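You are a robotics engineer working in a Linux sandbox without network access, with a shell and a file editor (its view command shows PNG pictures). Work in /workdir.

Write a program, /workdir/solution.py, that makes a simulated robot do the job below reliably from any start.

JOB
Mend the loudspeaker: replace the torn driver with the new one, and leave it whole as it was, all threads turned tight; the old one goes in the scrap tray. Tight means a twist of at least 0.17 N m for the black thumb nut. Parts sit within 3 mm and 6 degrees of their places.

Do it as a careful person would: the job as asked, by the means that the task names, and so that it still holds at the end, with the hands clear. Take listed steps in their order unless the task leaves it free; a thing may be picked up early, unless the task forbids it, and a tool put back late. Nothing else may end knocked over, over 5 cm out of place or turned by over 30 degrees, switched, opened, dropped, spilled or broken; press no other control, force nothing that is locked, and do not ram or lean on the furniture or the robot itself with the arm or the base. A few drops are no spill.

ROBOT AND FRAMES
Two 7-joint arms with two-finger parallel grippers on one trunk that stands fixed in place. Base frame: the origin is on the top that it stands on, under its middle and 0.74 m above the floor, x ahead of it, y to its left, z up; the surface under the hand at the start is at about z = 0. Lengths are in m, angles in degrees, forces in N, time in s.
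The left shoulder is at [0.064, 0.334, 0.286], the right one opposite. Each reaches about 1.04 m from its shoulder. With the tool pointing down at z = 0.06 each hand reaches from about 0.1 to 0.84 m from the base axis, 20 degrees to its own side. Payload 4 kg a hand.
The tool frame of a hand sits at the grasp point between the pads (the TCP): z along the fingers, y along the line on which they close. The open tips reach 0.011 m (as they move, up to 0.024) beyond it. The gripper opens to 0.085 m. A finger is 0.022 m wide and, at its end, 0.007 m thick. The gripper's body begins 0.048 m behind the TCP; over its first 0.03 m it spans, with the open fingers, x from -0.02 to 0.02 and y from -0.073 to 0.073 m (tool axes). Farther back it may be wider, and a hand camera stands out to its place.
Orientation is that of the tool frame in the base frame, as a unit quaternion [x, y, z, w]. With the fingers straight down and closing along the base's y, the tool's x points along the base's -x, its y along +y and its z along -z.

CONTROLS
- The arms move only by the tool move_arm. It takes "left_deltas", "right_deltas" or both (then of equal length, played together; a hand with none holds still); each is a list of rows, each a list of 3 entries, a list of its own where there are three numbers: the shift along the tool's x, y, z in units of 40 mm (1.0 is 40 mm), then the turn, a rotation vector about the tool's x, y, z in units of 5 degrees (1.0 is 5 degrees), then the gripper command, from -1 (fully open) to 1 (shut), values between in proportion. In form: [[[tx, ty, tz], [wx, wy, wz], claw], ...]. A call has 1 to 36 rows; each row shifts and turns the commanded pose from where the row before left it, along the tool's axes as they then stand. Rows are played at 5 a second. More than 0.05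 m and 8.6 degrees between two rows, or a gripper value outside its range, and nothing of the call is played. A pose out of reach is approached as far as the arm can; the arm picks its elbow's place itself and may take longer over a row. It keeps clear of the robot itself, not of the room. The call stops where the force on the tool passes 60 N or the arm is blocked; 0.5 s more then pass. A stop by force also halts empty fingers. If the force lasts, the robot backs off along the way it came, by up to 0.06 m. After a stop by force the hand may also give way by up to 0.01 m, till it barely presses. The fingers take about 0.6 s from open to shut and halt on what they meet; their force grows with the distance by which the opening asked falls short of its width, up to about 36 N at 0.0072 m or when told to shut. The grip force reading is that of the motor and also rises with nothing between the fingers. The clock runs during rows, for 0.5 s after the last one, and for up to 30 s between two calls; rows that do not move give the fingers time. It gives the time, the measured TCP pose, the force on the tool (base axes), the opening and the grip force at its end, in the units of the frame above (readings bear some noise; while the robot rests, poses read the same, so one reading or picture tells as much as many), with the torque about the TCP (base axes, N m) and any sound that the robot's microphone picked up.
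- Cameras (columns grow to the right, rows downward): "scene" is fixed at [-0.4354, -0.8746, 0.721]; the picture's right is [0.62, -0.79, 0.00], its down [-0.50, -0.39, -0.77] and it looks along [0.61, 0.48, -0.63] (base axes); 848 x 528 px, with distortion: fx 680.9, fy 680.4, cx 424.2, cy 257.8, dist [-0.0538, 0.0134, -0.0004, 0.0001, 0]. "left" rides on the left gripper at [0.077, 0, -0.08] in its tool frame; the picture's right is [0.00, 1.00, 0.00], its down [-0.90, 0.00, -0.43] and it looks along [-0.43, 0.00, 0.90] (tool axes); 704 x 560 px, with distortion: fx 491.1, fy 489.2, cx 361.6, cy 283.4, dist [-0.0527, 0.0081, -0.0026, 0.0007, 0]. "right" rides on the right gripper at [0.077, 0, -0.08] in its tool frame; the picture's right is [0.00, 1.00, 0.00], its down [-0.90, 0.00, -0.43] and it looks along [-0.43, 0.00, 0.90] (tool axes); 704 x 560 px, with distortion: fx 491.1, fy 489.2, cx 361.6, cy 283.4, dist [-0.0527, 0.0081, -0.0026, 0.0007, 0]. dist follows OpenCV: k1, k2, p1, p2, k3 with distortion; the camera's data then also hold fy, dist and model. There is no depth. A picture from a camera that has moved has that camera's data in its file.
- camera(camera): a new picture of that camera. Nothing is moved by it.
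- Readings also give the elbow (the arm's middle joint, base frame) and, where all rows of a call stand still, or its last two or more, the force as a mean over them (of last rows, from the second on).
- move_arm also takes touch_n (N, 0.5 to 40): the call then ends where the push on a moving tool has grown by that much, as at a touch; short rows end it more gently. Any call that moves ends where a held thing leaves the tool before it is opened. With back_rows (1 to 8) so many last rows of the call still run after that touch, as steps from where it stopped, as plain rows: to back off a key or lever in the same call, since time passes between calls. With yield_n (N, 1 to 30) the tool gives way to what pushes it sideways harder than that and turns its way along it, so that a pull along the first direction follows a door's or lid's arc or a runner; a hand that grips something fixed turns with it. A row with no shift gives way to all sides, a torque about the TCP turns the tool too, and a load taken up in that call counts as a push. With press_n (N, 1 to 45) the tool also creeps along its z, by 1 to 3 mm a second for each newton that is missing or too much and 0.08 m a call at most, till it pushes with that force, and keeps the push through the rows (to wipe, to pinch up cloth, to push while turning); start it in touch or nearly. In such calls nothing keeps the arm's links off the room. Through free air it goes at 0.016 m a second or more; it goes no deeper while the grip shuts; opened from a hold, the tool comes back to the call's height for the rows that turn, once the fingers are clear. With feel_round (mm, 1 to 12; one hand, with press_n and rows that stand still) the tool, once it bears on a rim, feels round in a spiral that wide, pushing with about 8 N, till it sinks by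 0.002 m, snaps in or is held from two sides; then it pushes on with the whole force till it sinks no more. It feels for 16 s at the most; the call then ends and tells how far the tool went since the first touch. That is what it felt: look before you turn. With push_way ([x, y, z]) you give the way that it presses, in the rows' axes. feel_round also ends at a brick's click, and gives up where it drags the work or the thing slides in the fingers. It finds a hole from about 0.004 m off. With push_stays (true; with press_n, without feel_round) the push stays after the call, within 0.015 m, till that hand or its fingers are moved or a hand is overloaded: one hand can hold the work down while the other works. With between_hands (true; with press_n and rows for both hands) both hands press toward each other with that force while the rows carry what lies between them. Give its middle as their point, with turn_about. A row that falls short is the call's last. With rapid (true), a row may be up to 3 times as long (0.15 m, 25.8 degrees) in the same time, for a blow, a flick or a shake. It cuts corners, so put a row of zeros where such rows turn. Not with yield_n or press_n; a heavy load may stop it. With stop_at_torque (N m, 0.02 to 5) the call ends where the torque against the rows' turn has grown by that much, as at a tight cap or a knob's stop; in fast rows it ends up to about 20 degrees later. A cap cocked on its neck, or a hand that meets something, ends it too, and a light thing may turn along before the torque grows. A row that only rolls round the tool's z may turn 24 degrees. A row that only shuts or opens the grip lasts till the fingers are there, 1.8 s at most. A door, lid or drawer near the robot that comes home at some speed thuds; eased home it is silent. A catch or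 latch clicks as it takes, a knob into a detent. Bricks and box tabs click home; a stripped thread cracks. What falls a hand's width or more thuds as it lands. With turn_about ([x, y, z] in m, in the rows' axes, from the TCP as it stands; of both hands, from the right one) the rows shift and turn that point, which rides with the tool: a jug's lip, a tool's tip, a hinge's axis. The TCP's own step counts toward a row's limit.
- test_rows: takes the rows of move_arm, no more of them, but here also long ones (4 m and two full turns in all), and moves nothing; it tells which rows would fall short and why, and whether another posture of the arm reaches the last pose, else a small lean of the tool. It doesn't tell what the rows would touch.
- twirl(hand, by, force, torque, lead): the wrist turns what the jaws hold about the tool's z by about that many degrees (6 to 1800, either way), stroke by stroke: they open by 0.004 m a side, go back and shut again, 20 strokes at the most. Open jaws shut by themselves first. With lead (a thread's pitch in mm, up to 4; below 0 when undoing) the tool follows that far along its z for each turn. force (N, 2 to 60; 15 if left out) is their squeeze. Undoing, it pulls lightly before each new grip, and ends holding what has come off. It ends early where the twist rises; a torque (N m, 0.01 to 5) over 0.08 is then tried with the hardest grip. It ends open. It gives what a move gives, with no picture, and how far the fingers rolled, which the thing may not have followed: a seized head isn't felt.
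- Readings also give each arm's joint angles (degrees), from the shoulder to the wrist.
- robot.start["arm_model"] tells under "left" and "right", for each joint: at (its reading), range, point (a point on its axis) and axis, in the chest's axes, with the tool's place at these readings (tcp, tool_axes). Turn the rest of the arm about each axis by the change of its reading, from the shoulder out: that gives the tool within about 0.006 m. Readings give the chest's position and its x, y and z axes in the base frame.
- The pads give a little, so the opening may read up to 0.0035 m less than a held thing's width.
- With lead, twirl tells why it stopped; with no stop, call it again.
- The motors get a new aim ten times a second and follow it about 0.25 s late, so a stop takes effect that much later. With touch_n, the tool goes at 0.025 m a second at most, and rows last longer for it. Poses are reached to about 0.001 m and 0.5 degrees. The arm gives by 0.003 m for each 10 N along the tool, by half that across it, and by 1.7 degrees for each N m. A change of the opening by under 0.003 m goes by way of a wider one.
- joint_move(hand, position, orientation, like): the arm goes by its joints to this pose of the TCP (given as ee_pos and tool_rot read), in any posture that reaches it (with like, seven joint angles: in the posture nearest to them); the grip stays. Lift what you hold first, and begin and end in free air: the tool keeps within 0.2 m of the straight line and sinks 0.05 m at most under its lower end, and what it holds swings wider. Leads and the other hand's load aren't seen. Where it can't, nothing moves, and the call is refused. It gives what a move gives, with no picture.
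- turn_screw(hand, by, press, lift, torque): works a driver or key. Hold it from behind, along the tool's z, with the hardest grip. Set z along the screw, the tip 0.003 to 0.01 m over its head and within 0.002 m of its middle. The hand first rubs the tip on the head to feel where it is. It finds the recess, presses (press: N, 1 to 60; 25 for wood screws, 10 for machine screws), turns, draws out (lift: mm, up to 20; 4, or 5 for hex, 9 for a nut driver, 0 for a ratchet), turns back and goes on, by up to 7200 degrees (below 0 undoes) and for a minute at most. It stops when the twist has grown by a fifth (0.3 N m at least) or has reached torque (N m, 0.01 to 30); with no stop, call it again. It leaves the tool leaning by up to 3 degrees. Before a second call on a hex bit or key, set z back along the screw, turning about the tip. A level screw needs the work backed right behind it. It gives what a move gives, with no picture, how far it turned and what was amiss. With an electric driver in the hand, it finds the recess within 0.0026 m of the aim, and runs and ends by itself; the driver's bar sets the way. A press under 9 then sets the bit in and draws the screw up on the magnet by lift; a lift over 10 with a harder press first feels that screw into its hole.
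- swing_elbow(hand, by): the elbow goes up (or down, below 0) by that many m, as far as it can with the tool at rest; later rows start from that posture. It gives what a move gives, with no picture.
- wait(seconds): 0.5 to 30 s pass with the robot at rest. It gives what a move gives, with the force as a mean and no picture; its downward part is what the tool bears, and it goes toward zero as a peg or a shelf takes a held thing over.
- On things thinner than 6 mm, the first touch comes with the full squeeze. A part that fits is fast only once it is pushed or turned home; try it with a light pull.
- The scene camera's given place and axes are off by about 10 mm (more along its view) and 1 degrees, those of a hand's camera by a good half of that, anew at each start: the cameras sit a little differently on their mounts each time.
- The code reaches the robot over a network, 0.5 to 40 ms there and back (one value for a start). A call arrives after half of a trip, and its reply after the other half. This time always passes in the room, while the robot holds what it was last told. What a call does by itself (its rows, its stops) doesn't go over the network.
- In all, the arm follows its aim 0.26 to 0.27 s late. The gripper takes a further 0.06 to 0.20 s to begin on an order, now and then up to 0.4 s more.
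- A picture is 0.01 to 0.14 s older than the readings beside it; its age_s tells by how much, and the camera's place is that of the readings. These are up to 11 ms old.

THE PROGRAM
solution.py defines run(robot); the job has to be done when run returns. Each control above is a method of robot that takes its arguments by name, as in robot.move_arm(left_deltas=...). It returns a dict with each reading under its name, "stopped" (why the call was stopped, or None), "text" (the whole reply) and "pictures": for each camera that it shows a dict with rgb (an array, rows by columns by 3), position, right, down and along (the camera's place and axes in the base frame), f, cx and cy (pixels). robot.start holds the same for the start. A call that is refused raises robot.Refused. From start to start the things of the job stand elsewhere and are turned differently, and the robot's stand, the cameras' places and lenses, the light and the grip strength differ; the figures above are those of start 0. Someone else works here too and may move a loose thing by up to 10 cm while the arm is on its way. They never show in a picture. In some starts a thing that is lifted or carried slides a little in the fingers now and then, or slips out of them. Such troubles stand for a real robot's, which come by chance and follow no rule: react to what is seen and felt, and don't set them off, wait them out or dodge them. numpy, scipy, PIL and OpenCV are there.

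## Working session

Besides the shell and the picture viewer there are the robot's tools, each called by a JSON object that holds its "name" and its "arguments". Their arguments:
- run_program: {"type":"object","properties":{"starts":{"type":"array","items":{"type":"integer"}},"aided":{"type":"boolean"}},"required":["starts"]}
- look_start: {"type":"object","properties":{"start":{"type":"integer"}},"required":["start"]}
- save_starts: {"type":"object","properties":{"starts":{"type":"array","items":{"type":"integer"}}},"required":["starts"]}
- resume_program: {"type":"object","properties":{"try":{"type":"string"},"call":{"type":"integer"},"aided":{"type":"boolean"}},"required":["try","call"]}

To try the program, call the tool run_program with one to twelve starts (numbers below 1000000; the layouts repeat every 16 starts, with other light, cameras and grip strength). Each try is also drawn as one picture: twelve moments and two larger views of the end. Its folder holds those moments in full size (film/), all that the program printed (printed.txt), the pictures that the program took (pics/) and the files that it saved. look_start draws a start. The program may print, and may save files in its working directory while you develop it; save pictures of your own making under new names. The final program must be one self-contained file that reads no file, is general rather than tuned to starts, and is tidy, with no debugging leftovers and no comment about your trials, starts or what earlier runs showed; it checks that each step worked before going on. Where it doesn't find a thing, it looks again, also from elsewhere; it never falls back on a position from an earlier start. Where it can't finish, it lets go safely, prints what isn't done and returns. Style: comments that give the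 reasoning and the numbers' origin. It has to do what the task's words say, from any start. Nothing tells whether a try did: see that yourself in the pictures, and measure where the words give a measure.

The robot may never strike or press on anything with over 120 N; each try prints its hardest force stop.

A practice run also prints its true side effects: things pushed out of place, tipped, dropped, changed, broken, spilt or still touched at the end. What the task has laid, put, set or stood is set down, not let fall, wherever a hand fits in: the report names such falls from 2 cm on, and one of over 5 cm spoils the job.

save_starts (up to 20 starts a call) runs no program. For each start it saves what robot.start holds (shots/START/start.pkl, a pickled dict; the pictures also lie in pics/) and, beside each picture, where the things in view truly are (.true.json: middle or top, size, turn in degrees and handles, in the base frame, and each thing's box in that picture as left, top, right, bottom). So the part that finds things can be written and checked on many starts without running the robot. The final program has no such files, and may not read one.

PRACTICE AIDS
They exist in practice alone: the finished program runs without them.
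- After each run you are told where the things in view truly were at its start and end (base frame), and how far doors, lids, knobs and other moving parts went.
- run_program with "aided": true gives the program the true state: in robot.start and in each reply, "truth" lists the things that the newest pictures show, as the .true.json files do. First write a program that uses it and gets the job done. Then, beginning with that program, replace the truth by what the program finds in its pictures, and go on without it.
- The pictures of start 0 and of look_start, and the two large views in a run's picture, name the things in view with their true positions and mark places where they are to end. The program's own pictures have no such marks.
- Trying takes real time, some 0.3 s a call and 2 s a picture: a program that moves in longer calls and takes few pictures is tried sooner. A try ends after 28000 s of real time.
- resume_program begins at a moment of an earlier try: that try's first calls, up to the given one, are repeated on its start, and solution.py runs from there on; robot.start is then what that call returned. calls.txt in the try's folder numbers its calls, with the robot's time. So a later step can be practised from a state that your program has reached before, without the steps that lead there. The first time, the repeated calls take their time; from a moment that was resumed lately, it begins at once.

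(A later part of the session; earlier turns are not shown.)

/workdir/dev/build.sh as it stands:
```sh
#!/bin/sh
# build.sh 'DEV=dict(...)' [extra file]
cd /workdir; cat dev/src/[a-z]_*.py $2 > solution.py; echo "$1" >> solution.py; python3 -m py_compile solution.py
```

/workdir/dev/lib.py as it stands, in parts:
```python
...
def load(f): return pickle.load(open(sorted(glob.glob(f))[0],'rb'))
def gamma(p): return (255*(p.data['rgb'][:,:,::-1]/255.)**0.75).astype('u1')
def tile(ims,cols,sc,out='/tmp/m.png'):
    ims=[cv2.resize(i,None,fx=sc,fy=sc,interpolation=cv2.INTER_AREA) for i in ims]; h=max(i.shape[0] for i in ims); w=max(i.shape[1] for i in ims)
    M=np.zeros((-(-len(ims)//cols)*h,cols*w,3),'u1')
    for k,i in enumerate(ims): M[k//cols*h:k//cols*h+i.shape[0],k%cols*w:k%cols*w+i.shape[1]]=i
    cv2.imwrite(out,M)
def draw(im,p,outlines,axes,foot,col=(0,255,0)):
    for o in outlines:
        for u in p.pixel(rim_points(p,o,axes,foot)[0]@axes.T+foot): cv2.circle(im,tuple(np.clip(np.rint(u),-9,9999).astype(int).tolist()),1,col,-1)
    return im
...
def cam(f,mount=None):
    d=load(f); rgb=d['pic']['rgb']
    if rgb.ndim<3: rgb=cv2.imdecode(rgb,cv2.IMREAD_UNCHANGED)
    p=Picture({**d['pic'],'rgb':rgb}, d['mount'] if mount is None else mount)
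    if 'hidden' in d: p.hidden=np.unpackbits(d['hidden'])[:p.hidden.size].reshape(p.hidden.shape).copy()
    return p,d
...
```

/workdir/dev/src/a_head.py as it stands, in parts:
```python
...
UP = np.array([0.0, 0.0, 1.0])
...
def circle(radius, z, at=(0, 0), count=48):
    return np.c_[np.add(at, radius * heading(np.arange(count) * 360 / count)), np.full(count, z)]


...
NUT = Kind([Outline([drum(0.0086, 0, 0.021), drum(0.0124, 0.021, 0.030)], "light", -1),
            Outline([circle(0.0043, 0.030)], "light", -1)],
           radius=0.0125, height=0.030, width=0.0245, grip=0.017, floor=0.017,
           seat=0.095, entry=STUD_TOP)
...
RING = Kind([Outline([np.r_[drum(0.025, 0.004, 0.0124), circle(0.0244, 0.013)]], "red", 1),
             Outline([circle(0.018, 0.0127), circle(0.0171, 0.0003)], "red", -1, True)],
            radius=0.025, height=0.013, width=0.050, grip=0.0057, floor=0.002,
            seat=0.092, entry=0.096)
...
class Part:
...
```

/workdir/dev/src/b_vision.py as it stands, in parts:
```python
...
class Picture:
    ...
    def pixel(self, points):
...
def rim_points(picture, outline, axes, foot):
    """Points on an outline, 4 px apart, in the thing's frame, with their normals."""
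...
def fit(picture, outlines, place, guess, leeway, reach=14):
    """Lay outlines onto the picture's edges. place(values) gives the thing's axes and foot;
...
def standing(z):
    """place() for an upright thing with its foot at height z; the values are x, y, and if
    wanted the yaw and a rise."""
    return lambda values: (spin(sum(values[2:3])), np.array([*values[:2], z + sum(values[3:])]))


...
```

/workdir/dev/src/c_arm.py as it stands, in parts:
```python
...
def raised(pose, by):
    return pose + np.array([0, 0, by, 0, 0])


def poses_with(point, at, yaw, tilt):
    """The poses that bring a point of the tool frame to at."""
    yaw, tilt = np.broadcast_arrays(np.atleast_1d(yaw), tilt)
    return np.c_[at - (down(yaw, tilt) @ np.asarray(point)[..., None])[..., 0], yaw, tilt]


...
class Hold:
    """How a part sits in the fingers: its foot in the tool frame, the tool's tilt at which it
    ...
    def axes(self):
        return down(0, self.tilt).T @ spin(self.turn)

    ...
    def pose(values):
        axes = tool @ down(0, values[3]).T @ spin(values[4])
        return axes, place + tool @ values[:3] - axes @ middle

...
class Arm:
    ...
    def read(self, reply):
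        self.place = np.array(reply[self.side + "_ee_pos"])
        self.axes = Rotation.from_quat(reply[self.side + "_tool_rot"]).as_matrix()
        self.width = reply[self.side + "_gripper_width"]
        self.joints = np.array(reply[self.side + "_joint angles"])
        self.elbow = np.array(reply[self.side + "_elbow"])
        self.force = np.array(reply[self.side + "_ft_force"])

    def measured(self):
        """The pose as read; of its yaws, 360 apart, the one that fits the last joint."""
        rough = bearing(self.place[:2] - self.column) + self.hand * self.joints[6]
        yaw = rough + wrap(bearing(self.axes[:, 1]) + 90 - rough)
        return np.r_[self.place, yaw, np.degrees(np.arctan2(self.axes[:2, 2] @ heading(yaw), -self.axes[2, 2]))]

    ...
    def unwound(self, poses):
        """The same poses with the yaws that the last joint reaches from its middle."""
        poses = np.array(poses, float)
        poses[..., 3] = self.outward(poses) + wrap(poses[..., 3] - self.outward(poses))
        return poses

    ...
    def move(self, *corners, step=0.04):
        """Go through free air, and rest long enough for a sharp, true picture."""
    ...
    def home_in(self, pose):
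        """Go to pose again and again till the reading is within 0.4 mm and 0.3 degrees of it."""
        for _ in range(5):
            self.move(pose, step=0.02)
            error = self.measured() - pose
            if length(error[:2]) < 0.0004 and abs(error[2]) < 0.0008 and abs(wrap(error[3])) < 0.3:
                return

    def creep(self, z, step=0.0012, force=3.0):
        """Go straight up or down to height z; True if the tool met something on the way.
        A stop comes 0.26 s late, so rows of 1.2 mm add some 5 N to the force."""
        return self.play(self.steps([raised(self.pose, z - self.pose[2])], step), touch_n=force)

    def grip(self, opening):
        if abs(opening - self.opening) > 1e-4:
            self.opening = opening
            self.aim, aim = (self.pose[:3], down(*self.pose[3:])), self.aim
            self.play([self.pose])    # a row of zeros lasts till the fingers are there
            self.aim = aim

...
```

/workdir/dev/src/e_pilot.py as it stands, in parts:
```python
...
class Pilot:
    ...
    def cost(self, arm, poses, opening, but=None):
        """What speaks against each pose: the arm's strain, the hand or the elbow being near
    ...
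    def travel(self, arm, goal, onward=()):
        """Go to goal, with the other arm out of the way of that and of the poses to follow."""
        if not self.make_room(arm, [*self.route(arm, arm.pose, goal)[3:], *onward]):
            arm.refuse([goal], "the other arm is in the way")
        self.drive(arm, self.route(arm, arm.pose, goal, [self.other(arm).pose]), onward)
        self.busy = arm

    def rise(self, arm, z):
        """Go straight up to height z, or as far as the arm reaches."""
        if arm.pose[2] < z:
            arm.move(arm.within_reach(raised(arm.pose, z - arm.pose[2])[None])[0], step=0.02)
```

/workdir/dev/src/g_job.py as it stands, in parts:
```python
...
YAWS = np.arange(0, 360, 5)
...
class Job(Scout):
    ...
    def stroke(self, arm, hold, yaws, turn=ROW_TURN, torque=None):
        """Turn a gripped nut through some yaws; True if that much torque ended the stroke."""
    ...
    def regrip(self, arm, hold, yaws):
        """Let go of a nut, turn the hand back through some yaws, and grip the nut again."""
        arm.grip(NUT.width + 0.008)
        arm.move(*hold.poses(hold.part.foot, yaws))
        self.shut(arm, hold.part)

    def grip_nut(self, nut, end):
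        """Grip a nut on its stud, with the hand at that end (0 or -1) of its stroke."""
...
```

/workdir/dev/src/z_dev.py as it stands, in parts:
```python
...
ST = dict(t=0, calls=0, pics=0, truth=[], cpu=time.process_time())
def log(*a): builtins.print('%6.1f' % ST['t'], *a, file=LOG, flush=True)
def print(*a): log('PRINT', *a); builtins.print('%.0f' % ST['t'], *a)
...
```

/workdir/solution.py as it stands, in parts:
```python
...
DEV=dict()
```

```bash
cd /workdir && awk '$1<=62' runs/014_start8/log.txt | cut -c1-200; awk '$1>=770 && $1<=885' runs/014_start8/log.txt | cut -c1-260; awk '$1>=140' runs/014_start11/log.txt | cut -c1-250 | head -24
```

```text
   0.0 STEP 0 find the things calls 0 cpu 0
   0.0   hints [array([ 339.9, -340.4])]
   6.8   drive right (339.9 -365.4 379.3 y-90.0 t12.0) top 0.38 q [25. -5. 17.] elb 0.02
   6.8   find_cabinet [0.95] [  0.336  -0.307 345.434] tone -0.003 | err [10.5 -1.3  0. ] yaw -0.6 tilt 0
  13.3   drive right (357.2 -294.6 159.0 y-150.0 t0.0) top 0.38 q [22. 12. 18.] elb 0.02
  24.0   drive left (243.9 175.7 330.0 y-40.0 t0.0) top 0.36 q [ 53. -10.  11.] elb 0.02
  28.6   drive right (281.1 -249.6 219.5 y-90.0 t30.0) top 0.22 q [48. 12.  2.] elb 0.00
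  35.0   drive right (307.0 -330.4 163.0 y-30.0 t-12.0) top 0.22 q [18. 13. 28.] elb 0.03
  38.8   drive right (327.4 -252.2 233.3 y15.0 t0.0) top 0.23 q [31.  1. 15.] elb 0.00
  46.9    swing right [-17.  16.  28. 139. -43.  52. 156.]
  46.9   drive right (290.4 -342.3 140.1 y75.0 t30.0) top 0.23 q [-17.  16.  28.] elb 0.04
  52.1   drive right (412.4 -328.9 219.5 y120.0 t30.0) top 0.26 q [-6. 27. 17.] elb 0.03
  56.8   drive right (275.0 -323.5 229.4 y135.0 t-12.0) top 0.23 q [ 17. -13.   0.] elb 0.01
  60.3   drive right (368.7 -279.3 159.0 y165.0 t0.0) top 0.23 q [15. 13.  7.] elb 0.00
  60.3 PRINT Trying to find the things: the grille moved while it was looked at
 770.3   creep False to 146.8 at (355.8 -333.6 146.1 y94.9 t-0.1) f [ 0.1 -0.5  0.7]
 772.1   see_hold nut 3 [0.98 0.46] foot-plan [ 1.7 -0.7 -0.1] dtilt 0.0 w 0.025 | err [-1.2  1.3 -0.7] yaw 130.0 tilt 0
 772.1    test: right hand would fall short: row 19 (row 19: joint 1 at its end (1 is at the shoulder); short by 0.036 m and 0.0 degrees; another posture of the arm reaches the last pose)
 772.1    replan: the robot would fall short
 778.8    swing right [-176.  -59. -120.   83.  -52.   69.   82.]
 778.8   drive right (558.6 -541.2 75.1 y20.0 t0.0) top 0.20 q [-176.  -59. -120.] elb 0.20
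 778.8   see_hold nut 3 [0.91 0.69] foot-plan [ 0.3 -1.2 -0.2] dtilt -0.1 w 0.025 | err [-0.8  0.9 -0.8] yaw 55.0 tilt 0
 787.3   creep True to 34.1 at (559.3 -541.9 39.9 y19.9 t0.2) f [ 0.8  0.9 -0.4]
 790.5   see_part nut 3 True [1.   0.64] [ 559.8 -540.9    0. ] | err [-0.2  1.1  0. ] yaw 55.0 tilt 0
 790.5 STEP 4 put the grille on the table calls 313 cpu 15
 790.5   plan_pick the grille on the table right (323.8 -302.8 110.4 y15.0 t0.0) (200.0 60.0 25.4 y80.0 t0.0)
 796.2    FORCE [-28.5, -10.2, -1.7] [0.444, 0.0899, 0.4177]
 797.5    FORCE [-28.8, -9.7, -2.3] [0.444, 0.0899, 0.4178]
 797.5 PRINT Trying to put the grille on the table: the left arm fell short
 800.0 STEP 4 put the grille on the table calls 317 cpu 17
 800.0   plan_pick the grille on the table right (323.8 -302.8 110.4 y15.0 t0.0) (200.0 60.0 25.4 y80.0 t0.0)
 808.7    swing right [-138.  -12. -133.  130.  -12.   43.   29.]
 808.7   drive right (323.8 -302.8 155.4 y15.0 t0.0) top 0.20 q [-138.  -12. -133.] elb 0.07
 809.9   see_cabinet True [0.97] [ 324.3 -302.7] 345.94 | err [-0.4  1.8  0. ] yaw -0.1 tilt 0
 809.9   see_part the grille True [0.28] [ 324.3 -302.6   85. ] | err [-0.5  1.3  0. ] yaw -0.1 tilt 0
 823.0   creep False to 110.4 at (324.5 -303.1 109.3 y15.1 t-0.2) f [-0.3 -0.2  0.1]
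 826.9   creep False to 114.4 at (324.8 -302.9 113.5 y15.1 t-0.1) f [-0.2  0.  -0.2]
 830.6   creep False to 131.4 at (324.8 -303.1 130.3 y15.1 t-0.1) f [ 0.7 -0.4 -0.3]
 832.4   see_hold the grille [0.28] foot-plan [ 0.  -1.  -0.8] dtilt -0.3 w 0.058 | err [-0.8  1.7  0.1] yaw -14.0 tilt 0
 839.9 PRINT Trying to put the grille on the table: the left arm fell short
 841.6 STEP 4 put the grille on the table calls 338 cpu 19
 846.7   drive left (285.5 247.9 420.0 y-20.0 t0.0) top 0.43 q [ 48. -12.  21.] elb 0.05
 853.4   drive right (201.0 59.9 59.6 y80.0 t-0.3) top 0.20 q [ -94.  -38. -153.] elb 0.09
 853.4   see_hold the grille [0.28] foot-plan [ 1.1 -0.9 -0.8] dtilt 0.1 w 0.058 | err [-1.4  0.9  0.8] yaw 51.0 tilt 0
 864.3   creep True to 18.6 at (200.6 58.5 24.4 y79.9 t-0.3) f [ 0.4  0.2 -0.9]
 867.7   see_part the grille True [0.25] [200.2  59.8   0. ] | err [-1.   1.6  0. ] yaw -0.3 tilt 0
 867.7 STEP 5 put the spacer ring on the table calls 353 cpu 20
 867.7   plan_pick the spacer ring on the table right (324.3 -302.7 117.7 y50.0 t0.0) (420.0 -620.0 25.7 y-40.0 t0.0)
 867.7    test: right hand would fall short: row 34, 35, 36 (row 34: joint 1 at its end (1 is at the shoulder); short by 0.015 m and 2.0 degrees; another posture of the arm reaches the last pose)
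 867.7    replan: the robot would fall short
 867.7   plan_pick the spacer ring on the table right (324.3 -302.7 117.7 y50.0 t0.0) (420.0 -620.0 25.7 y60.0 t0.0)
 867.7    test: right hand would fall short: row 34, 35, 36 (row 34: joint 1 at its end (1 is at the shoulder); short by 0.014 m and 2.0 degrees; another posture of the arm reaches the last pose)
 867.7    replan: the robot would fall short
 867.7   plan_pick the spacer ring on the table right (325.3 -298.7 117.3 y75.0 t-12.0) (283.2 -462.7 25.3 y-40.0 t-12.0)
 877.9   drive right (325.3 -298.7 155.3 y75.0 t-12.0) top 0.20 q [-124.  -19. -128.] elb 0.10
 878.8   see_cabinet True [1.] [ 323.9 -302.6] 345.96 | err [-0.7  1.9  0. ] yaw -0.0 tilt 0
 878.8   see_part the spacer ring True [1.   0.82] [ 323.5 -302.4   92. ] | err [-0.5  1.6  0. ] yaw -14.0 tilt 0
 148.2    swing left [  98.   39.   25.   81.  -17.   64. -145.]
 148.2   drive left (120.9 -203.9 159.0 y75.0 t0.0) top 0.23 q [98. 39. 25.] elb 0.06
 148.2   calibrate left [-0.3 -5.   4.2] [ 0.336 -0.385  0.321] n 492 rms 0.50
 148.2    replan: the arm has been elsewhere meanwhile
 148.2   plan_turning nut 1 left tilt 0 -41..71
 148.2    test: left hand would fall short: row 18, 19, 20, 21, 22, 23, 24, 25, 26, 27, 28, 29, 30, 31, 32, 33, 34 (row 18: the arm would meet the other arm; short by 0.023 m and 0.0 degrees; another posture of the arm reaches the last pose)
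 148.2    replan: the robot would fall short
 148.2   plan_turning nut 1 left tilt 0 -249..-153
 148.2    test: left hand would fall short: row 25, 26, 27, 28, 29, 30, 31, 32 (row 25: the arm would meet the other arm; short by 0.0 m and 6.0 degrees; no clear posture reaches the last pose from here; it does with the tool turned by [-13.0, -7.0, 
 148.2    replan: the robot would fall short
 148.2   plan_turning nut 1 left tilt 0 -1..71
 148.2    test: left hand would fall short: row 17, 18, 19, 20, 21, 22, 23, 24, 25, 26, 27, 28 (row 17: the arm would meet the other arm; short by 0.13 m and 0.0 degrees; another posture of the arm reaches the last pose)
 148.2    replan: the robot would fall short
 148.2   plan_turning nut 1 left tilt -5 -241..-169
 148.2    test: left hand would fall short: row 25, 26, 27, 28, 29 (row 25: the arm would meet the robot's body; short by 0.0 m and 9.0 degrees; no clear posture reaches the last pose from here; it does with the tool turned by [-15.0, -3.0, -1.0] deg
 148.2    replan: the robot would fall short
 148.2   plan_turning nut 1 left tilt 10 -193..-129
 155.7   drive right (126.0 -704.2 330.0 y-80.0 t0.0) top 0.33 q [-58.   9.  27.] elb 0.02
 155.7    test: left hand would fall short: row 18, 19, 20, 21, 22, 23, 24, 25, 26, 27, 28 (row 18: the arm would meet the other arm; short by 0.122 m and 0.0 degrees; another posture of the arm reaches the last pose)
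 155.7    replan: the robot would fall short
 155.7   plan_turning nut 1 left tilt -10 -17..55
 155.7    test: left hand would fall short: row 18, 19, 20, 21, 22, 23, 24, 25, 26, 27, 28, 29 (row 18: the arm would meet the other arm; short by 0.126 m and 0.0 degrees; another posture of the arm reaches the last pose)
 155.7    replan: the robot would fall short
 155.7   plan_turning nut 1 left tilt 10 -57..7
```

```bash
cd /workdir && awk '$1>=1740' runs/014_start3/log.txt | grep -v -e 'PRINT Not' | cut -c1-230 | head -16; echo; awk '$1>=845 && $1<=900' runs/014_start1/log.txt | cut -c1-175 | head -14; echo; awk '$1>=1300 && $1<=1460' runs/014_start0/log.txt | grep -v -e see_cab | cut -c1-175 | head -24;  python3 -c "
import pickle; s=pickle.load(open('shots/0/start.pkl','rb')); print([j['range'] for j in s['arm_model']['right']['joints']] if 'joints' in s['arm_model']['right'] else s['arm_model']['right'])"
```

```text
1742.5   stroke True -1 off [0. 0. 0.] f [-2.1 -0.8  0.4] q3 -2 w 0.0244
1758.4   stroke True -38 off [0. 0. 0.] f [-1.4  0.2  0.7] q3 13 w 0.024
1761.5 STEP 12 screw on nut 3 calls 787 cpu 40
1761.5   plan_turning nut 3 left tilt 0 -111..73
1761.5   plan_pick nut 3 in its place left (219.0 -21.6 40.2 y-55.0 t0.0) (183.8 -294.5 135.2 y-30.0 t0.0)
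1771.0   drive left (219.0 -21.6 75.2 y-55.0 t0.0) top 0.20 q [59. 31. -9.] elb 0.03
1771.0   see_part nut 3 True [1.  0.7] [219.4 -21.3   0. ] | err [ 0.4 -0.3  0. ] yaw 66.0 tilt 0
1783.2   creep False to 40.2 at (219.2 -21.2 39.9 y-55.0 t0.1) f [0.3 0.2 0.6]
1786.2   see_hold nut 3 [0.8  0.82] foot-plan [ 0.4 -0.1 -0.3] dtilt 0.0 w 0.0249 | err [ 1.3 -1.2  0.2] yaw 67.0 tilt 0
1786.2    test: left hand would fall short: row 18, 19 (row 18: the arm would meet the other arm; short by 0.071 m and 0.0 degrees; another posture of the arm reaches the last pose)
1786.2    replan: the robot would fall short
1786.2    noway: nut 3 cannot be set down in its place in this grip
1786.2 PRINT Trying to screw on nut 3: nut 3 cannot be set down in its place in this grip
1789.5 STEP 12 screw on nut 3 calls 803 cpu 41
1789.5   plan_turning nut 3 left tilt 0.00037348820478208414 -111..73
1789.5    test: left hand would fall short: row 18, 19 (row 18: the arm would meet the other arm; short by 0.071 m and 0.0 degrees; another posture of the arm reaches the last pose)

 852.3   creep False to 141.0 at (137.5 -230.8 139.8 y61.4 t-10.2) f [-3.2  0.8 -1.1]
 854.2   creep False to 148.0 at (138.2 -231.5 148.0 y61.5 t-10.2) f [ 0.2  0.6 -0.6]
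 856.0 PRINT Trying to take off nut 3: nut 3 is not in the fingers as it should be
 857.9 STEP 3 take off nut 3 calls 392 cpu 15
 861.0   drive right (412.4 -625.7 330.0 y-40.0 t0.0) top 0.33 q [-18.  22.  34.] elb 0.06
 867.1   drive left (305.0 -300.0 76.6 y0.0 t-10.0) top 0.20 q [70. 68. 22.] elb 0.03
 867.1   see_hold nut 3 [0.86 0.83] foot-plan [-3.3  0.   1.2] dtilt 1.1 w 0.0248 | err [-1.7  0.6 -0.6] yaw -12.0 tilt 1
 878.1   creep True to 36.5 at (306.2 -299.3 41.6 y0.0 t-8.9) f [-0.6  0.3 -0.2]
 881.4   see_part nut 3 True [1.  0.8] [ 300.8 -299.9    0. ] | err [-0.2  0.1  0. ] yaw -12.0 tilt 0
 881.4 STEP 4 put the grille on the table calls 407 cpu 16
 881.4   plan_pick the grille on the table left (165.9 -201.6 111.5 y-5.0 t-12.0) (221.9 76.7 26.5 y-60.0 t-12.0)
 887.1   drive left (165.9 -201.6 156.5 y-5.0 t-12.0) top 0.20 q [83. 43. 20.] elb 0.05
 888.2   see_cabinet True [1.] [ 160.7 -202. ] 261.90 | err [ 0.1 -0.1  0. ] yaw -0.1 tilt 0
 888.2   see_part the grille True [0.32] [ 161.2 -202.1   85. ] | err [ 0.4 -0.4  0. ] yaw -0.0 tilt 0

1301.5   drive right (39.2 -700.6 75.2 y-120.0 t0.0) top 0.20 q [ 64. -32. 153.] elb 0.07
1302.6   see_part nut 1 True [1.  0.7] [  39.  -700.3    0. ] | err [ 1.  -0.3  0. ] yaw 2.0 tilt 0
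1314.6   creep False to 40.2 at (38.8 -699.6 40.3 y-119.9 t0.0) f [0.1 0.2 0.1]
1317.7   see_hold nut 1 [0.95 0.85] foot-plan [ 0.2 -0.3  0.1] dtilt 0.0 w 0.0248 | err [0.3 0.5 0.1] yaw 2.0 tilt 0
1328.2   drive right (76.9 -549.9 170.3 y10.4 t0.0) top 0.20 q [ 26.   3. 119.] elb 0.03
1328.2   see_hold nut 1 [0.86 0.85] foot-plan [ 1.3 -0.1  0.8] dtilt 0.2 w 0.0248 | err [ 0.4  0.7 -0.4] yaw 132.0 tilt 0
1329.8   see_hold nut 1 [0.94 0.7 ] foot-plan [ 1.4 -0.3  0.8] dtilt 0.0 w 0.0248 | err [-0.   0.4 -0.9] yaw 133.0 tilt 1
1338.9   creep True to 130.0 at (75.4 -550.5 141.1 y10.4 t0.4) f [ 0.  -0.2  0.2]
1341.7   see_hold nut 1 [0.89 0.74] foot-plan [ 1.5 -0.5  0.8] dtilt 0.0 w 0.0248 | err [-0.2  0.2 -1.1] yaw 132.0 tilt 0
1351.0   creep True to 130.0 at (74.7 -551.1 141.2 y10.4 t0.0) f [0.2 0.6 0.9]
1353.8   see_hold nut 1 [0.86 0.56] foot-plan [ 1.5 -0.3  0.8] dtilt -0.0 w 0.0248 | err [ 0.6  0.2 -1.1] yaw 132.0 tilt 0
1362.9   creep True to 130.0 at (77.6 -548.6 142.1 y10.4 t-0.0) f [-0.3  0.7  0.3]
1365.8   see_hold nut 1 [0.9  0.59] foot-plan [ 1.2 -0.3  0.8] dtilt 0.0 w 0.0248 | err [ 0.   0.  -0.6] yaw 132.0 tilt 0
1375.0   creep True to 130.0 at (76.2 -548.4 142.2 y10.4 t0.5) f [ 0.6 -0.2  0.7]
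1377.8   see_hold nut 1 [0.79 0.59] foot-plan [ 1.4 -0.3  0.8] dtilt 0.0 w 0.0248 | err [ 0.1  0.1 -0.9] yaw 132.0 tilt 0
1387.0   creep True to 130.0 at (73.7 -549.9 140.8 y10.2 t0.3) f [ 0.6 -1.3  0.7]
1390.1   see_hold nut 1 [0.81 0.7 ] foot-plan [ 1.3 -0.4  0.9] dtilt 0.0 w 0.0248 | err [ 0.3  0.2 -1.3] yaw 133.0 tilt 0
1399.5   creep True to 130.1 at (75.1 -550.9 140.8 y10.2 t0.4) f [-0.4  0.5  0.4]
1402.6   see_hold nut 1 [0.86 0.81] foot-plan [ 1.1 -0.3  0.9] dtilt 0.0 w 0.0248 | err [-0.5  0.4 -0.6] yaw 133.0 tilt 0
1407.4   creep True to 130.1 at (77.2 -550.6 142.1 y10.2 t0.2) f [1.  0.4 0.5]
1410.2   see_hold nut 1 [0.88 0.78] foot-plan [ 1.  -0.4  0.9] dtilt 0.0 w 0.0248 | err [ 0.2  0.2 -0.5] yaw 133.0 tilt 0
1419.1   creep True to 130.1 at (77.6 -549.5 142.1 y10.7 t0.4) f [-0.7  0.1  0.7]
1421.9   see_hold nut 1 [0.84 0.56] foot-plan [ 1.5 -0.3  0.9] dtilt 0.0 w 0.0248 | err [ 0.7  0.1 -0.7] yaw 133.0 tilt 0
1431.4   creep True to 130.1 at (74.3 -549.0 140.7 y10.2 t0.3) f [ 0.4 -1.5  0.3]
{'at': [-11.46, 24.49, 33.66, 79.76, -13.5, 79.75, -134.91], 'range': [[-175.0, 175.0], [-126.0, 126.0], [-175.0, 175.0], [2.0, 145.0], [-175.0, 175.0], [-117.0, 117.0], [-175.0, 175.0]], 'point': [[0.06, -0.33, -0.1283], [0.0589, -0.3353, 0.0], [0.1432, -0.3588, 0.1915], [0.2328, -0.3716, 0.3815], [0.3818, -0.5124, 0.3429], [0.4555, -0.5861, 0.3241], [0.4556, -0.586, 0.1566]], 'axis': [[0.0, 0.0, 1.0], [0.1986, 0.9801, 0.0], [-0.4063, 0.0824, -0.91], [0.6597, 0.7156, -0.2298], [-0.6944, 0.6973, 0.1779], [0.7086, 0.7057, 0.0], [0.0, 0.0001, 1.0]], 'slides': [False, False, False, False, False, False, False], 'tcp': [0.4556, -0.586, 0.0146], 'tool_axes': [[-1.0, 0.0004, 0.0], [0.0004, 1.0, -0.0001], [0.0, -0.0001, -1.0]]}
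```

```bash
cd /workdir && cat > /tmp/a.py <<'EOF'
exec(open('/workdir/dev/lib.py').read())
ims=[]
for f,kind in [('runs/014_start14/cam_1002.9.pkl',RING),('runs/014_start14/cam_1010.8.pkl',RING),('runs/014_start14/cam_0882.2.pkl',RING),('runs/014_start14/cam_1022.8.pkl',None)]:
    p,d=cam(f); im=gamma(p)
    if kind:
        h=Hold(Part('x',kind,None),*d['hold']); print(d['hold'])
        draw(im,p,kind.outlines,d['R']@h.axes(),d['p']+d['R']@h.foot)
    ims.append(im[230:530,190:540])
for f,ft in [('runs/014_start14/cam_0314.8.pkl',[0.24,-0.02,0]),('runs/014_start3/cam_1475.1.pkl',[0.2008,-0.1008,0])]:
    p,d=cam(f); im=(255*(p.data['rgb'][:,:,::-1]/255.)**0.5).astype('u1'); ft=np.array(ft)
    u=p.pixel(ft+UP*0.02).astype(int); v,sh=fit(p,NUT.outlines,standing(0),ft[:2],(0.01,0.01)); print(sh)
    big=cv2.resize(im[u[1]-75:u[1]+75,u[0]-87:u[0]+88],None,fx=2,fy=2,interpolation=cv2.INTER_CUBIC)
    for o in NUT.outlines:
        for q in (p.pixel(rim_points(p,o,*standing(0)(v))[0]+np.r_[v,0])-u+[87,75]+0.5)*2-0.5: cv2.circle(big,tuple(np.rint(q).astype(int).tolist()),1,(0,255,0),-1)
    ims.append(big)
tile(ims,3,1.3)
EOF
python3 /tmp/a.py
```

```text
(array([0.  , 0.  , 0.03]), -18, np.float64(24.97461129790907))
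(array([ 0.  , -0.  ,  0.03]), np.float64(-17.036683752794456), np.float64(24.974611297909057))
(array([-0.  , -0.  ,  0.03]), np.float64(6.000302546365917), np.float64(124.95901837120758))
[1.   0.52]
[1.  0.5]
```

View /tmp/m.png

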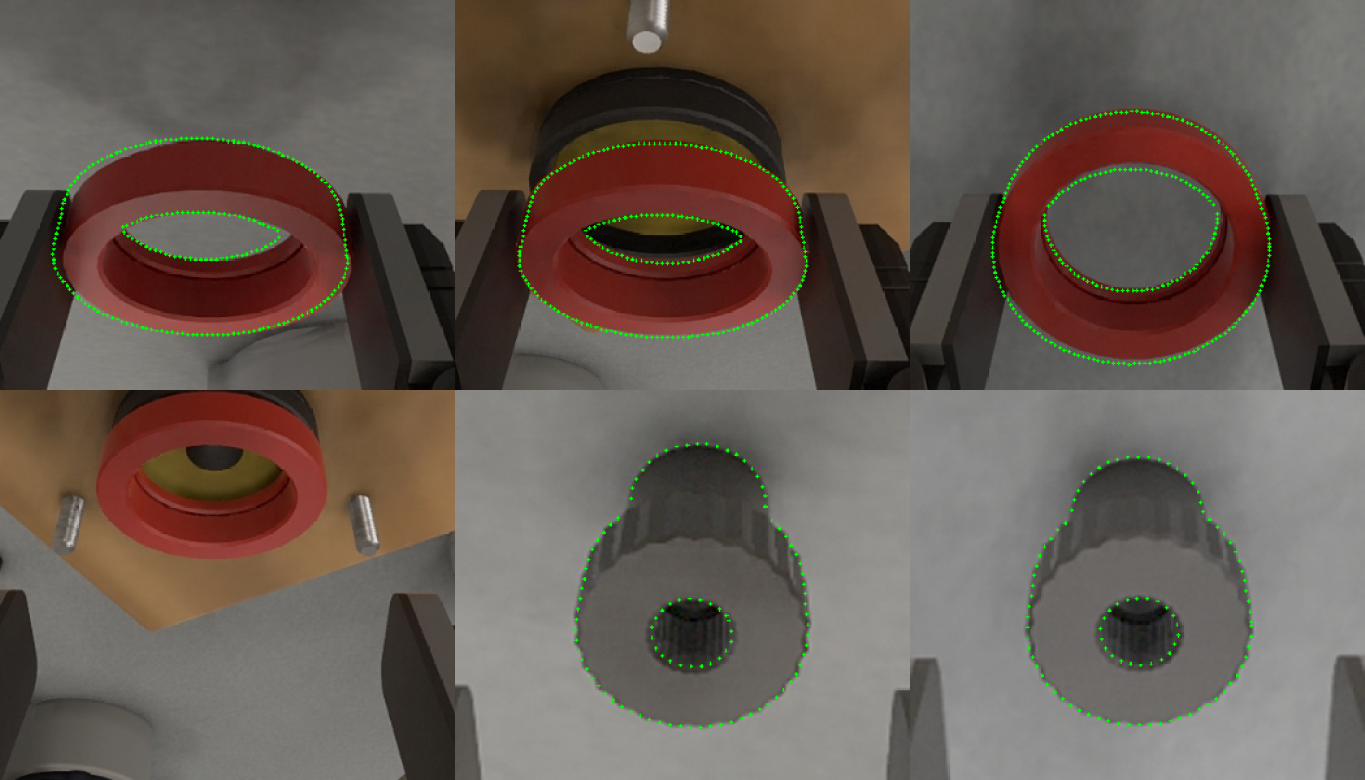

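```bash
cd /workdir && cat > dev/p2.py <<'EOF'
def probe(job):
    b=job.bench; r=job.robot.r
    def E(arm,p): 
        m=arm.measured()-p; return '%5.1f %5.1f %5.1f' % tuple(m[:3]*1000)
    def settle(arm,p,n):
        out=[E(arm,p)]
        for k in range(n):
            arm.read(r.wait(seconds=0.5)); out.append(E(arm,p))
        return ' |'.join(out)
    if not DEV.get('torque') or abs(b.cabinet[1]+0.26)>0.02:
      for arm in job.arms[::-1]:
        for tilt in (0,-18):
            poses=arm.unwound(poses_with(np.zeros(3),np.r_[b.cabinet[:2],0.19],YAWS,tilt)); c=job.cost(arm,poses,arm.width)
            if not np.isfinite(c.min()): continue
            p=poses[c.argmin()]
            try: job.travel(arm,p,[raised(p,-0.025)])
            except Trouble as t: log('no',t); continue
            log('after travel',settle(arm,p,5),np.round(arm.joints))
            rep=r.camera(camera=arm.side); log('keys',[k for k in rep if 'ee_pos' in k])
            for mode in ('creep','move'):
              for k in range(3):
                c0=ST['calls']; arm.home_in(p); n=ST['calls']-c0; a=settle(arm,p,2); q=raised(p,-0.025); j0=arm.joints
                arm.creep(q[2]) if mode=='creep' else arm.move(q,step=0.005)
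                log(mode,n,a,' => ',settle(arm,q,2),'dq',np.round(arm.joints-j0)[:3])
        job.rise(arm,0.26)
      return
    nut=b.nuts[0]; arm,hold,yaws=job.grip_nut(nut,0)
    for k in range(8):
        job.stroke(arm,hold,yaws[1:]); job.regrip(arm,hold,yaws[-2::-1])
    job.stroke(arm,hold,yaws[1:])
    mv=r.move_arm
    def spy_move(**k):
        rep=mv(**k)
        if 'stop_at_torque' in k: log('   T',k['stop_at_torque'],len(k[arm.side+'_deltas']),rep['stopped'],rep[arm.side+'_wrist_torque'],np.round(k[arm.side+'_deltas'][0][1],3))
        return rep
    job.robot.move_arm=lambda **k: (lambda rep:(ST.update(t=rep['time_s']),rep)[1])(spy_move(**k))
    for rep in range(2):
        while nut.undone>420:
            job.regrip(arm,hold,np.r_[yaws[yaws>arm.pose[3]],yaws[-1]]); job.stroke(arm,hold,yaws[-2::-1],torque=0.1)
        for k in range(7*(rep==0)):
            job.regrip(arm,hold,np.r_[yaws[yaws<arm.pose[3]][::-1],yaws[0]]); job.stroke(arm,hold,yaws[1:])
    while True:
        job.regrip(arm,hold,np.r_[yaws[yaws>arm.pose[3]],yaws[-1]])
        if job.stroke(arm,hold,yaws[-2::-1],torque=0.1) and nut.undone<60: break
    job.regrip(arm,hold,np.r_[yaws[yaws>arm.pose[3]],yaws[-1]])
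    for k in range(14):
        job.stroke(arm,hold,[arm.pose[3]-3],1.5,0.6)
    job.regrip(arm,hold,np.r_[yaws[yaws>arm.pose[3]],yaws[-1]])
    job.stroke(arm,hold,yaws[-7:-6],1.5,0.27)
    arm.grip(0.04)
EOF
dev/build.sh 'DEV=dict(steps=[0],probe=1,strokes=1,torque=1)' dev/p2.py
```

```text
(no output)
```

{"name": "run_program", "arguments": {"starts": [0,5,3], "aided": true}}

```text
start 0: the program ran to its end; ended at 291 s after 187 calls; force stops 0; side effects: none; picture: runs/015_start0/film.png
truly, at the start (base frame, m): loudspeaker cabinet middle [0.023, -0.55, 0.051], turned -91.0 degrees; new driver middle [0.156, -0.381, 0.019], turned -56.0 degrees; round grille middle [0.038, -0.551, 0.097], turned -91.0 degrees; black thumb nut middle [0.074, -0.551, 0.104], turned -91.0 degrees; black thumb nut middle [0.007, -0.588, 0.104], turned -91.0 degrees; black thumb nut middle [0.008, -0.512, 0.104], turned -91.0 degrees; scrap tray top [0.184, -0.562, 0.004], turned 98.0 degrees; loudspeaker leaflet middle [0.4, -0.416, 0.133], turned -97.0 degrees; scrap tray middle [0.184, -0.562, 0.013], turned 98.0 degrees; camera bracket middle [0.275, 0.18, 0.045], turned -90.0 degrees
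truly, at the end (base frame, m): loudspeaker cabinet middle [0.023, -0.55, 0.051], turned -91.0 degrees; new driver middle [0.156, -0.381, 0.019], turned -56.0 degrees; round grille middle [0.038, -0.551, 0.097], turned -91.0 degrees; black thumb nut middle [0.074, -0.551, 0.104], turned -91.0 degrees; black thumb nut middle [0.007, -0.588, 0.104], turned -91.0 degrees; black thumb nut middle [0.008, -0.512, 0.104], turned -91.0 degrees; scrap tray top [0.184, -0.562, 0.004], turned 98.0 degrees; scrap tray middle [0.184, -0.562, 0.013], turned 98.0 degrees; loudspeaker leaflet middle [0.4, -0.416, 0.133], turned -97.0 degrees; camera bracket middle [0.275, 0.18, 0.045], turned -90.0 degrees
291 The loudspeaker is mended.

start 5: the program ran to its end; ended at 530 s after 330 calls; force stops 0; side effects: none; picture: runs/015_start5/film.png
truly, at the start (base frame, m): loudspeaker cabinet middle [0.161, 0.154, 0.051], turned 77.0 degrees; new driver middle [0.016, 0.11, 0.019], turned -139.0 degrees; round grille middle [0.146, 0.157, 0.097], turned 77.0 degrees; black thumb nut middle [0.111, 0.165, 0.104], turned 77.0 degrees; black thumb nut middle [0.184, 0.187, 0.104], turned 77.0 degrees; black thumb nut middle [0.167, 0.113, 0.104], turned 77.0 degrees; scrap tray middle [0.223, 0.416, 0.013], turned -60.0 degrees
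truly, at the end (base frame, m): loudspeaker cabinet middle [0.161, 0.154, 0.051], turned 77.0 degrees; new driver middle [0.016, 0.11, 0.019], turned -139.0 degrees; round grille middle [0.146, 0.157, 0.097], turned 77.0 degrees; black thumb nut middle [0.111, 0.165, 0.104], turned 77.0 degrees; black thumb nut middle [0.184, 0.187, 0.104], turned 77.0 degrees; black thumb nut middle [0.167, 0.113, 0.104], turned 77.0 degrees; scrap tray top [0.223, 0.416, 0.004], turned -60.0 degrees; loudspeaker leaflet middle [-0.172, 0.105, 0.133], turned 91.0 degrees; scrap tray middle [0.223, 0.416, 0.013], turned -60.0 degrees; red end stop middle [0.22, -0.42, 0.007], turned 90.0 degrees
530 The loudspeaker is mended.

start 3: the program ran to its end; ended at 710 s after 275 calls; force stops 0; side effects: none; picture: runs/015_start3/film.png
truly, at the start (base frame, m): loudspeaker cabinet middle [0.207, -0.256, 0.051], turned -101.0 degrees; new driver middle [0.265, -0.481, 0.019], turned 165.0 degrees; round grille middle [0.222, -0.259, 0.097], turned -101.0 degrees; black thumb nut middle [0.257, -0.266, 0.104], turned -101.0 degrees; black thumb nut middle [0.185, -0.291, 0.104], turned -101.0 degrees; black thumb nut middle [0.199, -0.216, 0.104], turned -101.0 degrees; scrap tray top [0.407, -0.414, 0.004], turned 83.0 degrees; loudspeaker leaflet middle [0.5, -0.138, 0.133], turned -39.0 degrees; scrap tray middle [0.407, -0.414, 0.013], turned 83.0 degrees
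truly, at the end (base frame, m): loudspeaker cabinet middle [0.203, -0.259, 0.051], turned -106.0 degrees; new driver middle [0.265, -0.481, 0.019], turned 165.0 degrees; round grille middle [0.218, -0.263, 0.097], turned -106.0 degrees; black thumb nut middle [0.252, -0.273, 0.104], turned -142.0 degrees; black thumb nut middle [0.178, -0.291, 0.104], turned -106.0 degrees; black thumb nut middle [0.199, -0.218, 0.104], turned -106.0 degrees; scrap tray top [0.407, -0.414, 0.004], turned 83.0 degrees; loudspeaker leaflet middle [0.5, -0.138, 0.133], turned -39.0 degrees; scrap tray middle [0.407, -0.414, 0.013], turned 83.0 degrees
708 The loudspeaker is mended.
```

```bash
cd /workdir && for s in 0 5; do grep -E 'after travel|^ *[0-9.]+ (creep|move|keys|no) ' runs/015_start$s/log.txt | grep -v 'creep False' | cut -c8-190 | sed 's/  */ /g' | uniq | head -34; done
```

```text
after travel -1.5 -1.5 -2.7 | -1.5 -1.5 -2.7 | -1.5 -1.5 -2.7 | -1.5 -1.5 -2.7 | -1.5 -1.5 -2.7 | -1.5 -1.5 -2.7 [ 72. 2. 176. 134. -0. 48. 5.]
keys []
creep 3 -0.3 0.0 0.0 | -0.3 0.0 0.0 | -0.3 0.0 0.0 => 0.5 0.7 0.8 | 0.4 0.6 0.9 | 0.4 0.7 0.9 dq [-17. -3. -18.]
creep 5 0.1 -0.8 0.1 | 0.1 -0.8 0.0 | 0.1 -0.8 0.0 => 0.5 0.7 -0.4 | 0.5 0.7 -0.2 | 0.5 0.7 -0.3 dq [-0. -4. -2.]
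creep 5 -0.5 -0.9 0.2 | -0.4 -0.9 0.1 | -0.4 -0.9 0.2 => 0.5 0.0 -0.4 | 0.4 -0.1 -0.3 | 0.4 -0.1 -0.3 dq [-0. -4. -2.]
move 3 0.2 -0.2 0.5 | 0.2 -0.2 0.5 | 0.2 -0.2 0.5 => 0.5 -0.1 -0.8 | 0.4 -0.2 -0.6 | 0.5 -0.2 -0.7 dq [-0. -4. -2.]
move 5 -0.7 -0.1 0.3 | -0.7 -0.1 0.3 | -0.7 -0.1 0.3 => 1.1 0.8 1.0 | 1.1 0.8 1.0 | 1.1 0.8 1.0 dq [ 0. -4. -2.]
move 5 0.5 -0.2 -1.0 | 0.5 -0.2 -1.0 | 0.5 -0.2 -1.0 => -0.6 -0.2 -0.7 | -0.6 -0.2 -0.6 | -0.6 -0.2 -0.6 dq [-0. -4. -2.]
after travel -0.6 -0.2 -1.2 | -0.6 -0.2 -1.2 | -0.6 -0.2 -1.2 | -0.6 -0.2 -1.2 | -0.6 -0.2 -1.2 | -0.6 -0.2 -1.2 [ 49. -14. 146. 122. 7. 65. -8.]
keys []
creep 3 -0.3 0.0 0.6 | -0.3 0.0 0.6 | -0.3 -0.1 0.6 => 0.5 -2.1 1.8 | 0.2 -2.1 2.0 | 0.3 -2.1 2.0 dq [ 2. -3. 1.]
creep 5 -0.5 -0.2 0.4 | -0.5 -0.2 0.4 | -0.5 -0.2 0.4 => 0.1 -0.6 0.5 | -0.0 -0.8 0.6 | -0.0 -0.7 0.6 dq [ 3. -3. 2.]
creep 4 0.2 -0.1 0.0 | 0.2 0.0 0.0 | 0.2 0.0 0.0 => 1.0 0.1 0.7 | 1.0 0.0 0.8 | 1.0 0.0 0.8 dq [ 1. -3. -0.]
move 2 -0.0 0.1 0.4 | -0.0 0.1 0.4 | -0.0 0.1 0.4 => -1.5 -0.8 -0.4 | -1.5 -0.9 -0.3 | -1.5 -0.9 -0.3 dq [ 1. -4. 0.]
move 2 -0.0 -0.3 0.6 | -0.0 -0.4 0.6 | -0.0 -0.3 0.6 => 0.5 0.1 -0.1 | 0.4 0.0 0.0 | 0.5 0.1 -0.1 dq [ 2. -3. 2.]
move 5 -1.1 -0.1 0.1 | -1.1 -0.1 0.1 | -1.1 -0.1 0.1 => -2.0 0.6 -0.4 | -2.0 0.5 -0.4 | -2.0 0.5 -0.4 dq [ 1. -3. 0.]
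after travel 0.1 -2.6 0.8 | 0.1 -2.5 1.1 | 0.1 -2.5 1.0 | 0.1 -2.5 1.1 | 0.1 -2.5 1.1 | 0.1 -2.5 1.1 [87. 31. 12. 88. -7. 63. 2.]
keys []
creep 5 -0.7 0.5 -0.5 | -0.7 0.5 -0.4 | -0.7 0.5 -0.4 => -0.7 0.8 -0.2 | -0.6 0.9 0.0 | -0.6 0.9 -0.1 dq [-0. 2. -1.]
creep 5 0.3 0.9 -0.8 | 0.3 0.9 -0.8 | 0.3 0.9 -0.8 => -0.2 0.2 0.1 | -0.1 0.2 0.3 | -0.1 0.2 0.3 dq [ 0. 1. -0.]
creep 5 1.0 0.5 0.3 | 0.9 0.5 0.3 | 0.9 0.5 0.3 => -1.2 0.0 -1.0 | -1.1 0.1 -0.8 | -1.1 0.1 -0.8 dq [1. 2. 1.]
move 3 0.2 -0.2 -0.5 | 0.2 -0.2 -0.6 | 0.2 -0.2 -0.6 => -0.6 -0.4 -0.8 | -0.6 -0.3 -0.6 | -0.6 -0.4 -0.7 dq [-0. 2. -1.]
move 5 -0.3 -0.6 0.4 | -0.3 -0.6 0.4 | -0.3 -0.6 0.4 => 1.1 -1.1 -1.4 | 1.1 -1.0 -1.2 | 1.1 -1.1 -1.2 dq [-0. 2. -1.]
move 5 -0.3 -0.1 -0.5 | -0.3 -0.1 -0.5 | -0.3 -0.1 -0.5 => 0.3 -0.7 -0.3 | 0.3 -0.6 -0.2 | 0.3 -0.6 -0.3 dq [1. 2. 1.]
after travel -1.0 -1.2 -0.9 | -1.0 -1.2 -0.8 | -1.0 -1.2 -0.8 | -1.0 -1.2 -0.8 | -1.0 -1.2 -0.8 | -1.0 -1.2 -0.8 [ 82. 38. 22. 80. -28. 77. -44.]
keys []
creep 5 -0.2 0.3 -0.1 | -0.1 0.3 -0.1 | -0.1 0.3 -0.1 => 0.3 0.8 0.8 | 0.3 0.9 0.9 | 0.3 0.9 0.9 dq [-1. 2. -1.]
creep 4 -0.2 0.0 0.2 | -0.2 0.0 0.2 | -0.2 0.0 0.2 => 0.8 -0.9 0.4 | 0.7 -0.9 0.7 | 0.7 -0.9 0.6 dq [-0. 2. -1.]
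creep 5 -0.3 -0.2 -0.2 | -0.3 -0.2 -0.1 | -0.4 -0.2 -0.1 => 1.3 -0.9 0.3 | 1.4 -0.7 0.6 | 1.4 -0.7 0.5 dq [-1. 2. -1.]
move 5 -0.7 0.7 0.3 | -0.6 0.7 0.4 | -0.6 0.7 0.3 => 0.3 0.0 0.4 | 0.3 0.1 0.5 | 0.3 0.0 0.5 dq [-0. 2. -1.]
move 3 0.3 0.0 0.3 | 0.2 -0.1 0.3 | 0.2 0.0 0.3 => -1.1 0.3 -2.0 | -1.1 0.4 -1.9 | -1.0 0.4 -1.9 dq [-0. 2. -1.]
move 5 -0.4 -0.1 0.5 | -0.5 -0.1 0.4 | -0.4 -0.1 0.4 => -0.0 -0.4 0.3 | -0.0 -0.3 0.5 | -0.0 -0.3 0.4 dq [-0. 2. -1.]
after travel 1.4 0.2 0.4 | 1.4 0.3 0.5 | 1.4 0.3 0.4 | 1.4 0.3 0.5 | 1.4 0.3 0.5 | 1.4 0.3 0.4 [175. 14. 130. 137. -14. 52. 25.]
keys []
creep 3 -0.3 -0.1 -0.7 | -0.3 -0.1 -0.7 | -0.3 -0.1 -0.7 => -0.7 0.0 -0.2 | -0.6 0.0 -0.1 | -0.6 0.0 -0.1 dq [-15. 3. -13.]
creep 2 0.2 -0.1 -0.2 | 0.1 -0.1 -0.2 | 0.2 -0.1 -0.2 => -0.4 -0.6 -1.0 | -0.2 -0.6 -0.9 | -0.2 -0.6 -0.9 dq [ -6. -3. -10.]
creep 5 -0.4 -0.7 -0.3 | -0.4 -0.7 -0.3 | -0.4 -0.7 -0.3 => 0.3 0.3 -0.2 | 0.3 0.2 -0.1 | 0.3 0.2 -0.1 dq [-6. -3. -9.]
move 5 0.8 -0.4 -0.4 | 0.8 -0.4 -0.4 | 0.8 -0.4 -0.4 => 0.3 -0.7 1.1 | 0.4 -0.8 1.1 | 0.4 -0.8 1.1 dq [-4. -2. -8.]
move 2 0.1 -0.2 -0.4 | 0.1 -0.2 -0.4 | 0.1 -0.2 -0.4 => 0.9 -0.4 0.4 | 0.9 -0.4 0.5 | 0.9 -0.4 0.5 dq [-5. -4. -9.]
move 5 0.1 0.7 0.1 | 0.2 0.7 0.1 | 0.2 0.7 0.1 => -0.4 0.4 0.3 | -0.3 0.5 0.3 | -0.3 0.4 0.3 dq [-6. -3. -9.]
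after travel -0.1 -0.2 0.4 | -0.2 -0.1 0.3 | -0.2 -0.1 0.4 | -0.2 -0.1 0.4 | -0.2 -0.1 0.4 | -0.2 -0.1 0.4 [100. 10. 45. 126. -6. 65. 9.]
keys []
creep 3 -0.1 -0.1 0.3 | -0.1 -0.1 0.2 | -0.1 -0.1 0.2 => 1.5 -0.8 -0.6 | 1.4 -0.9 -0.4 | 1.4 -0.9 -0.4 dq [-3. 4. -1.]
creep 5 0.3 -0.5 -0.4 | 0.3 -0.5 -0.4 | 0.3 -0.5 -0.4 => 1.2 0.0 -1.4 | 0.9 0.0 -1.2 | 0.9 0.0 -1.2 dq [-2. 4. -1.]
creep 5 0.2 -0.4 0.3 | 0.2 -0.4 0.3 | 0.2 -0.4 0.3 => 0.2 -0.5 1.1 | 0.2 -0.5 1.3 | 0.2 -0.5 1.3 dq [-2. 4. -1.]
move 5 -0.3 -0.5 0.3 | -0.3 -0.6 0.3 | -0.3 -0.6 0.3 => -0.7 -0.7 0.5 | -0.7 -0.7 0.6 | -0.7 -0.7 0.5 dq [0. 3. 2.]
move 5 -0.2 -0.3 0.2 | -0.2 -0.3 0.2 | -0.2 -0.3 0.2 => 0.9 1.4 -0.8 | 0.9 1.3 -0.8 | 0.9 1.3 -0.8 dq [-2. 4. -1.]
move 5 0.2 0.7 -0.7 | 0.2 0.7 -0.7 | 0.2 0.7 -0.7 => -0.1 1.6 -0.4 | -0.1 1.6 -0.4 | -0.1 1.6 -0.4 dq [-2. 3. -1.]
```

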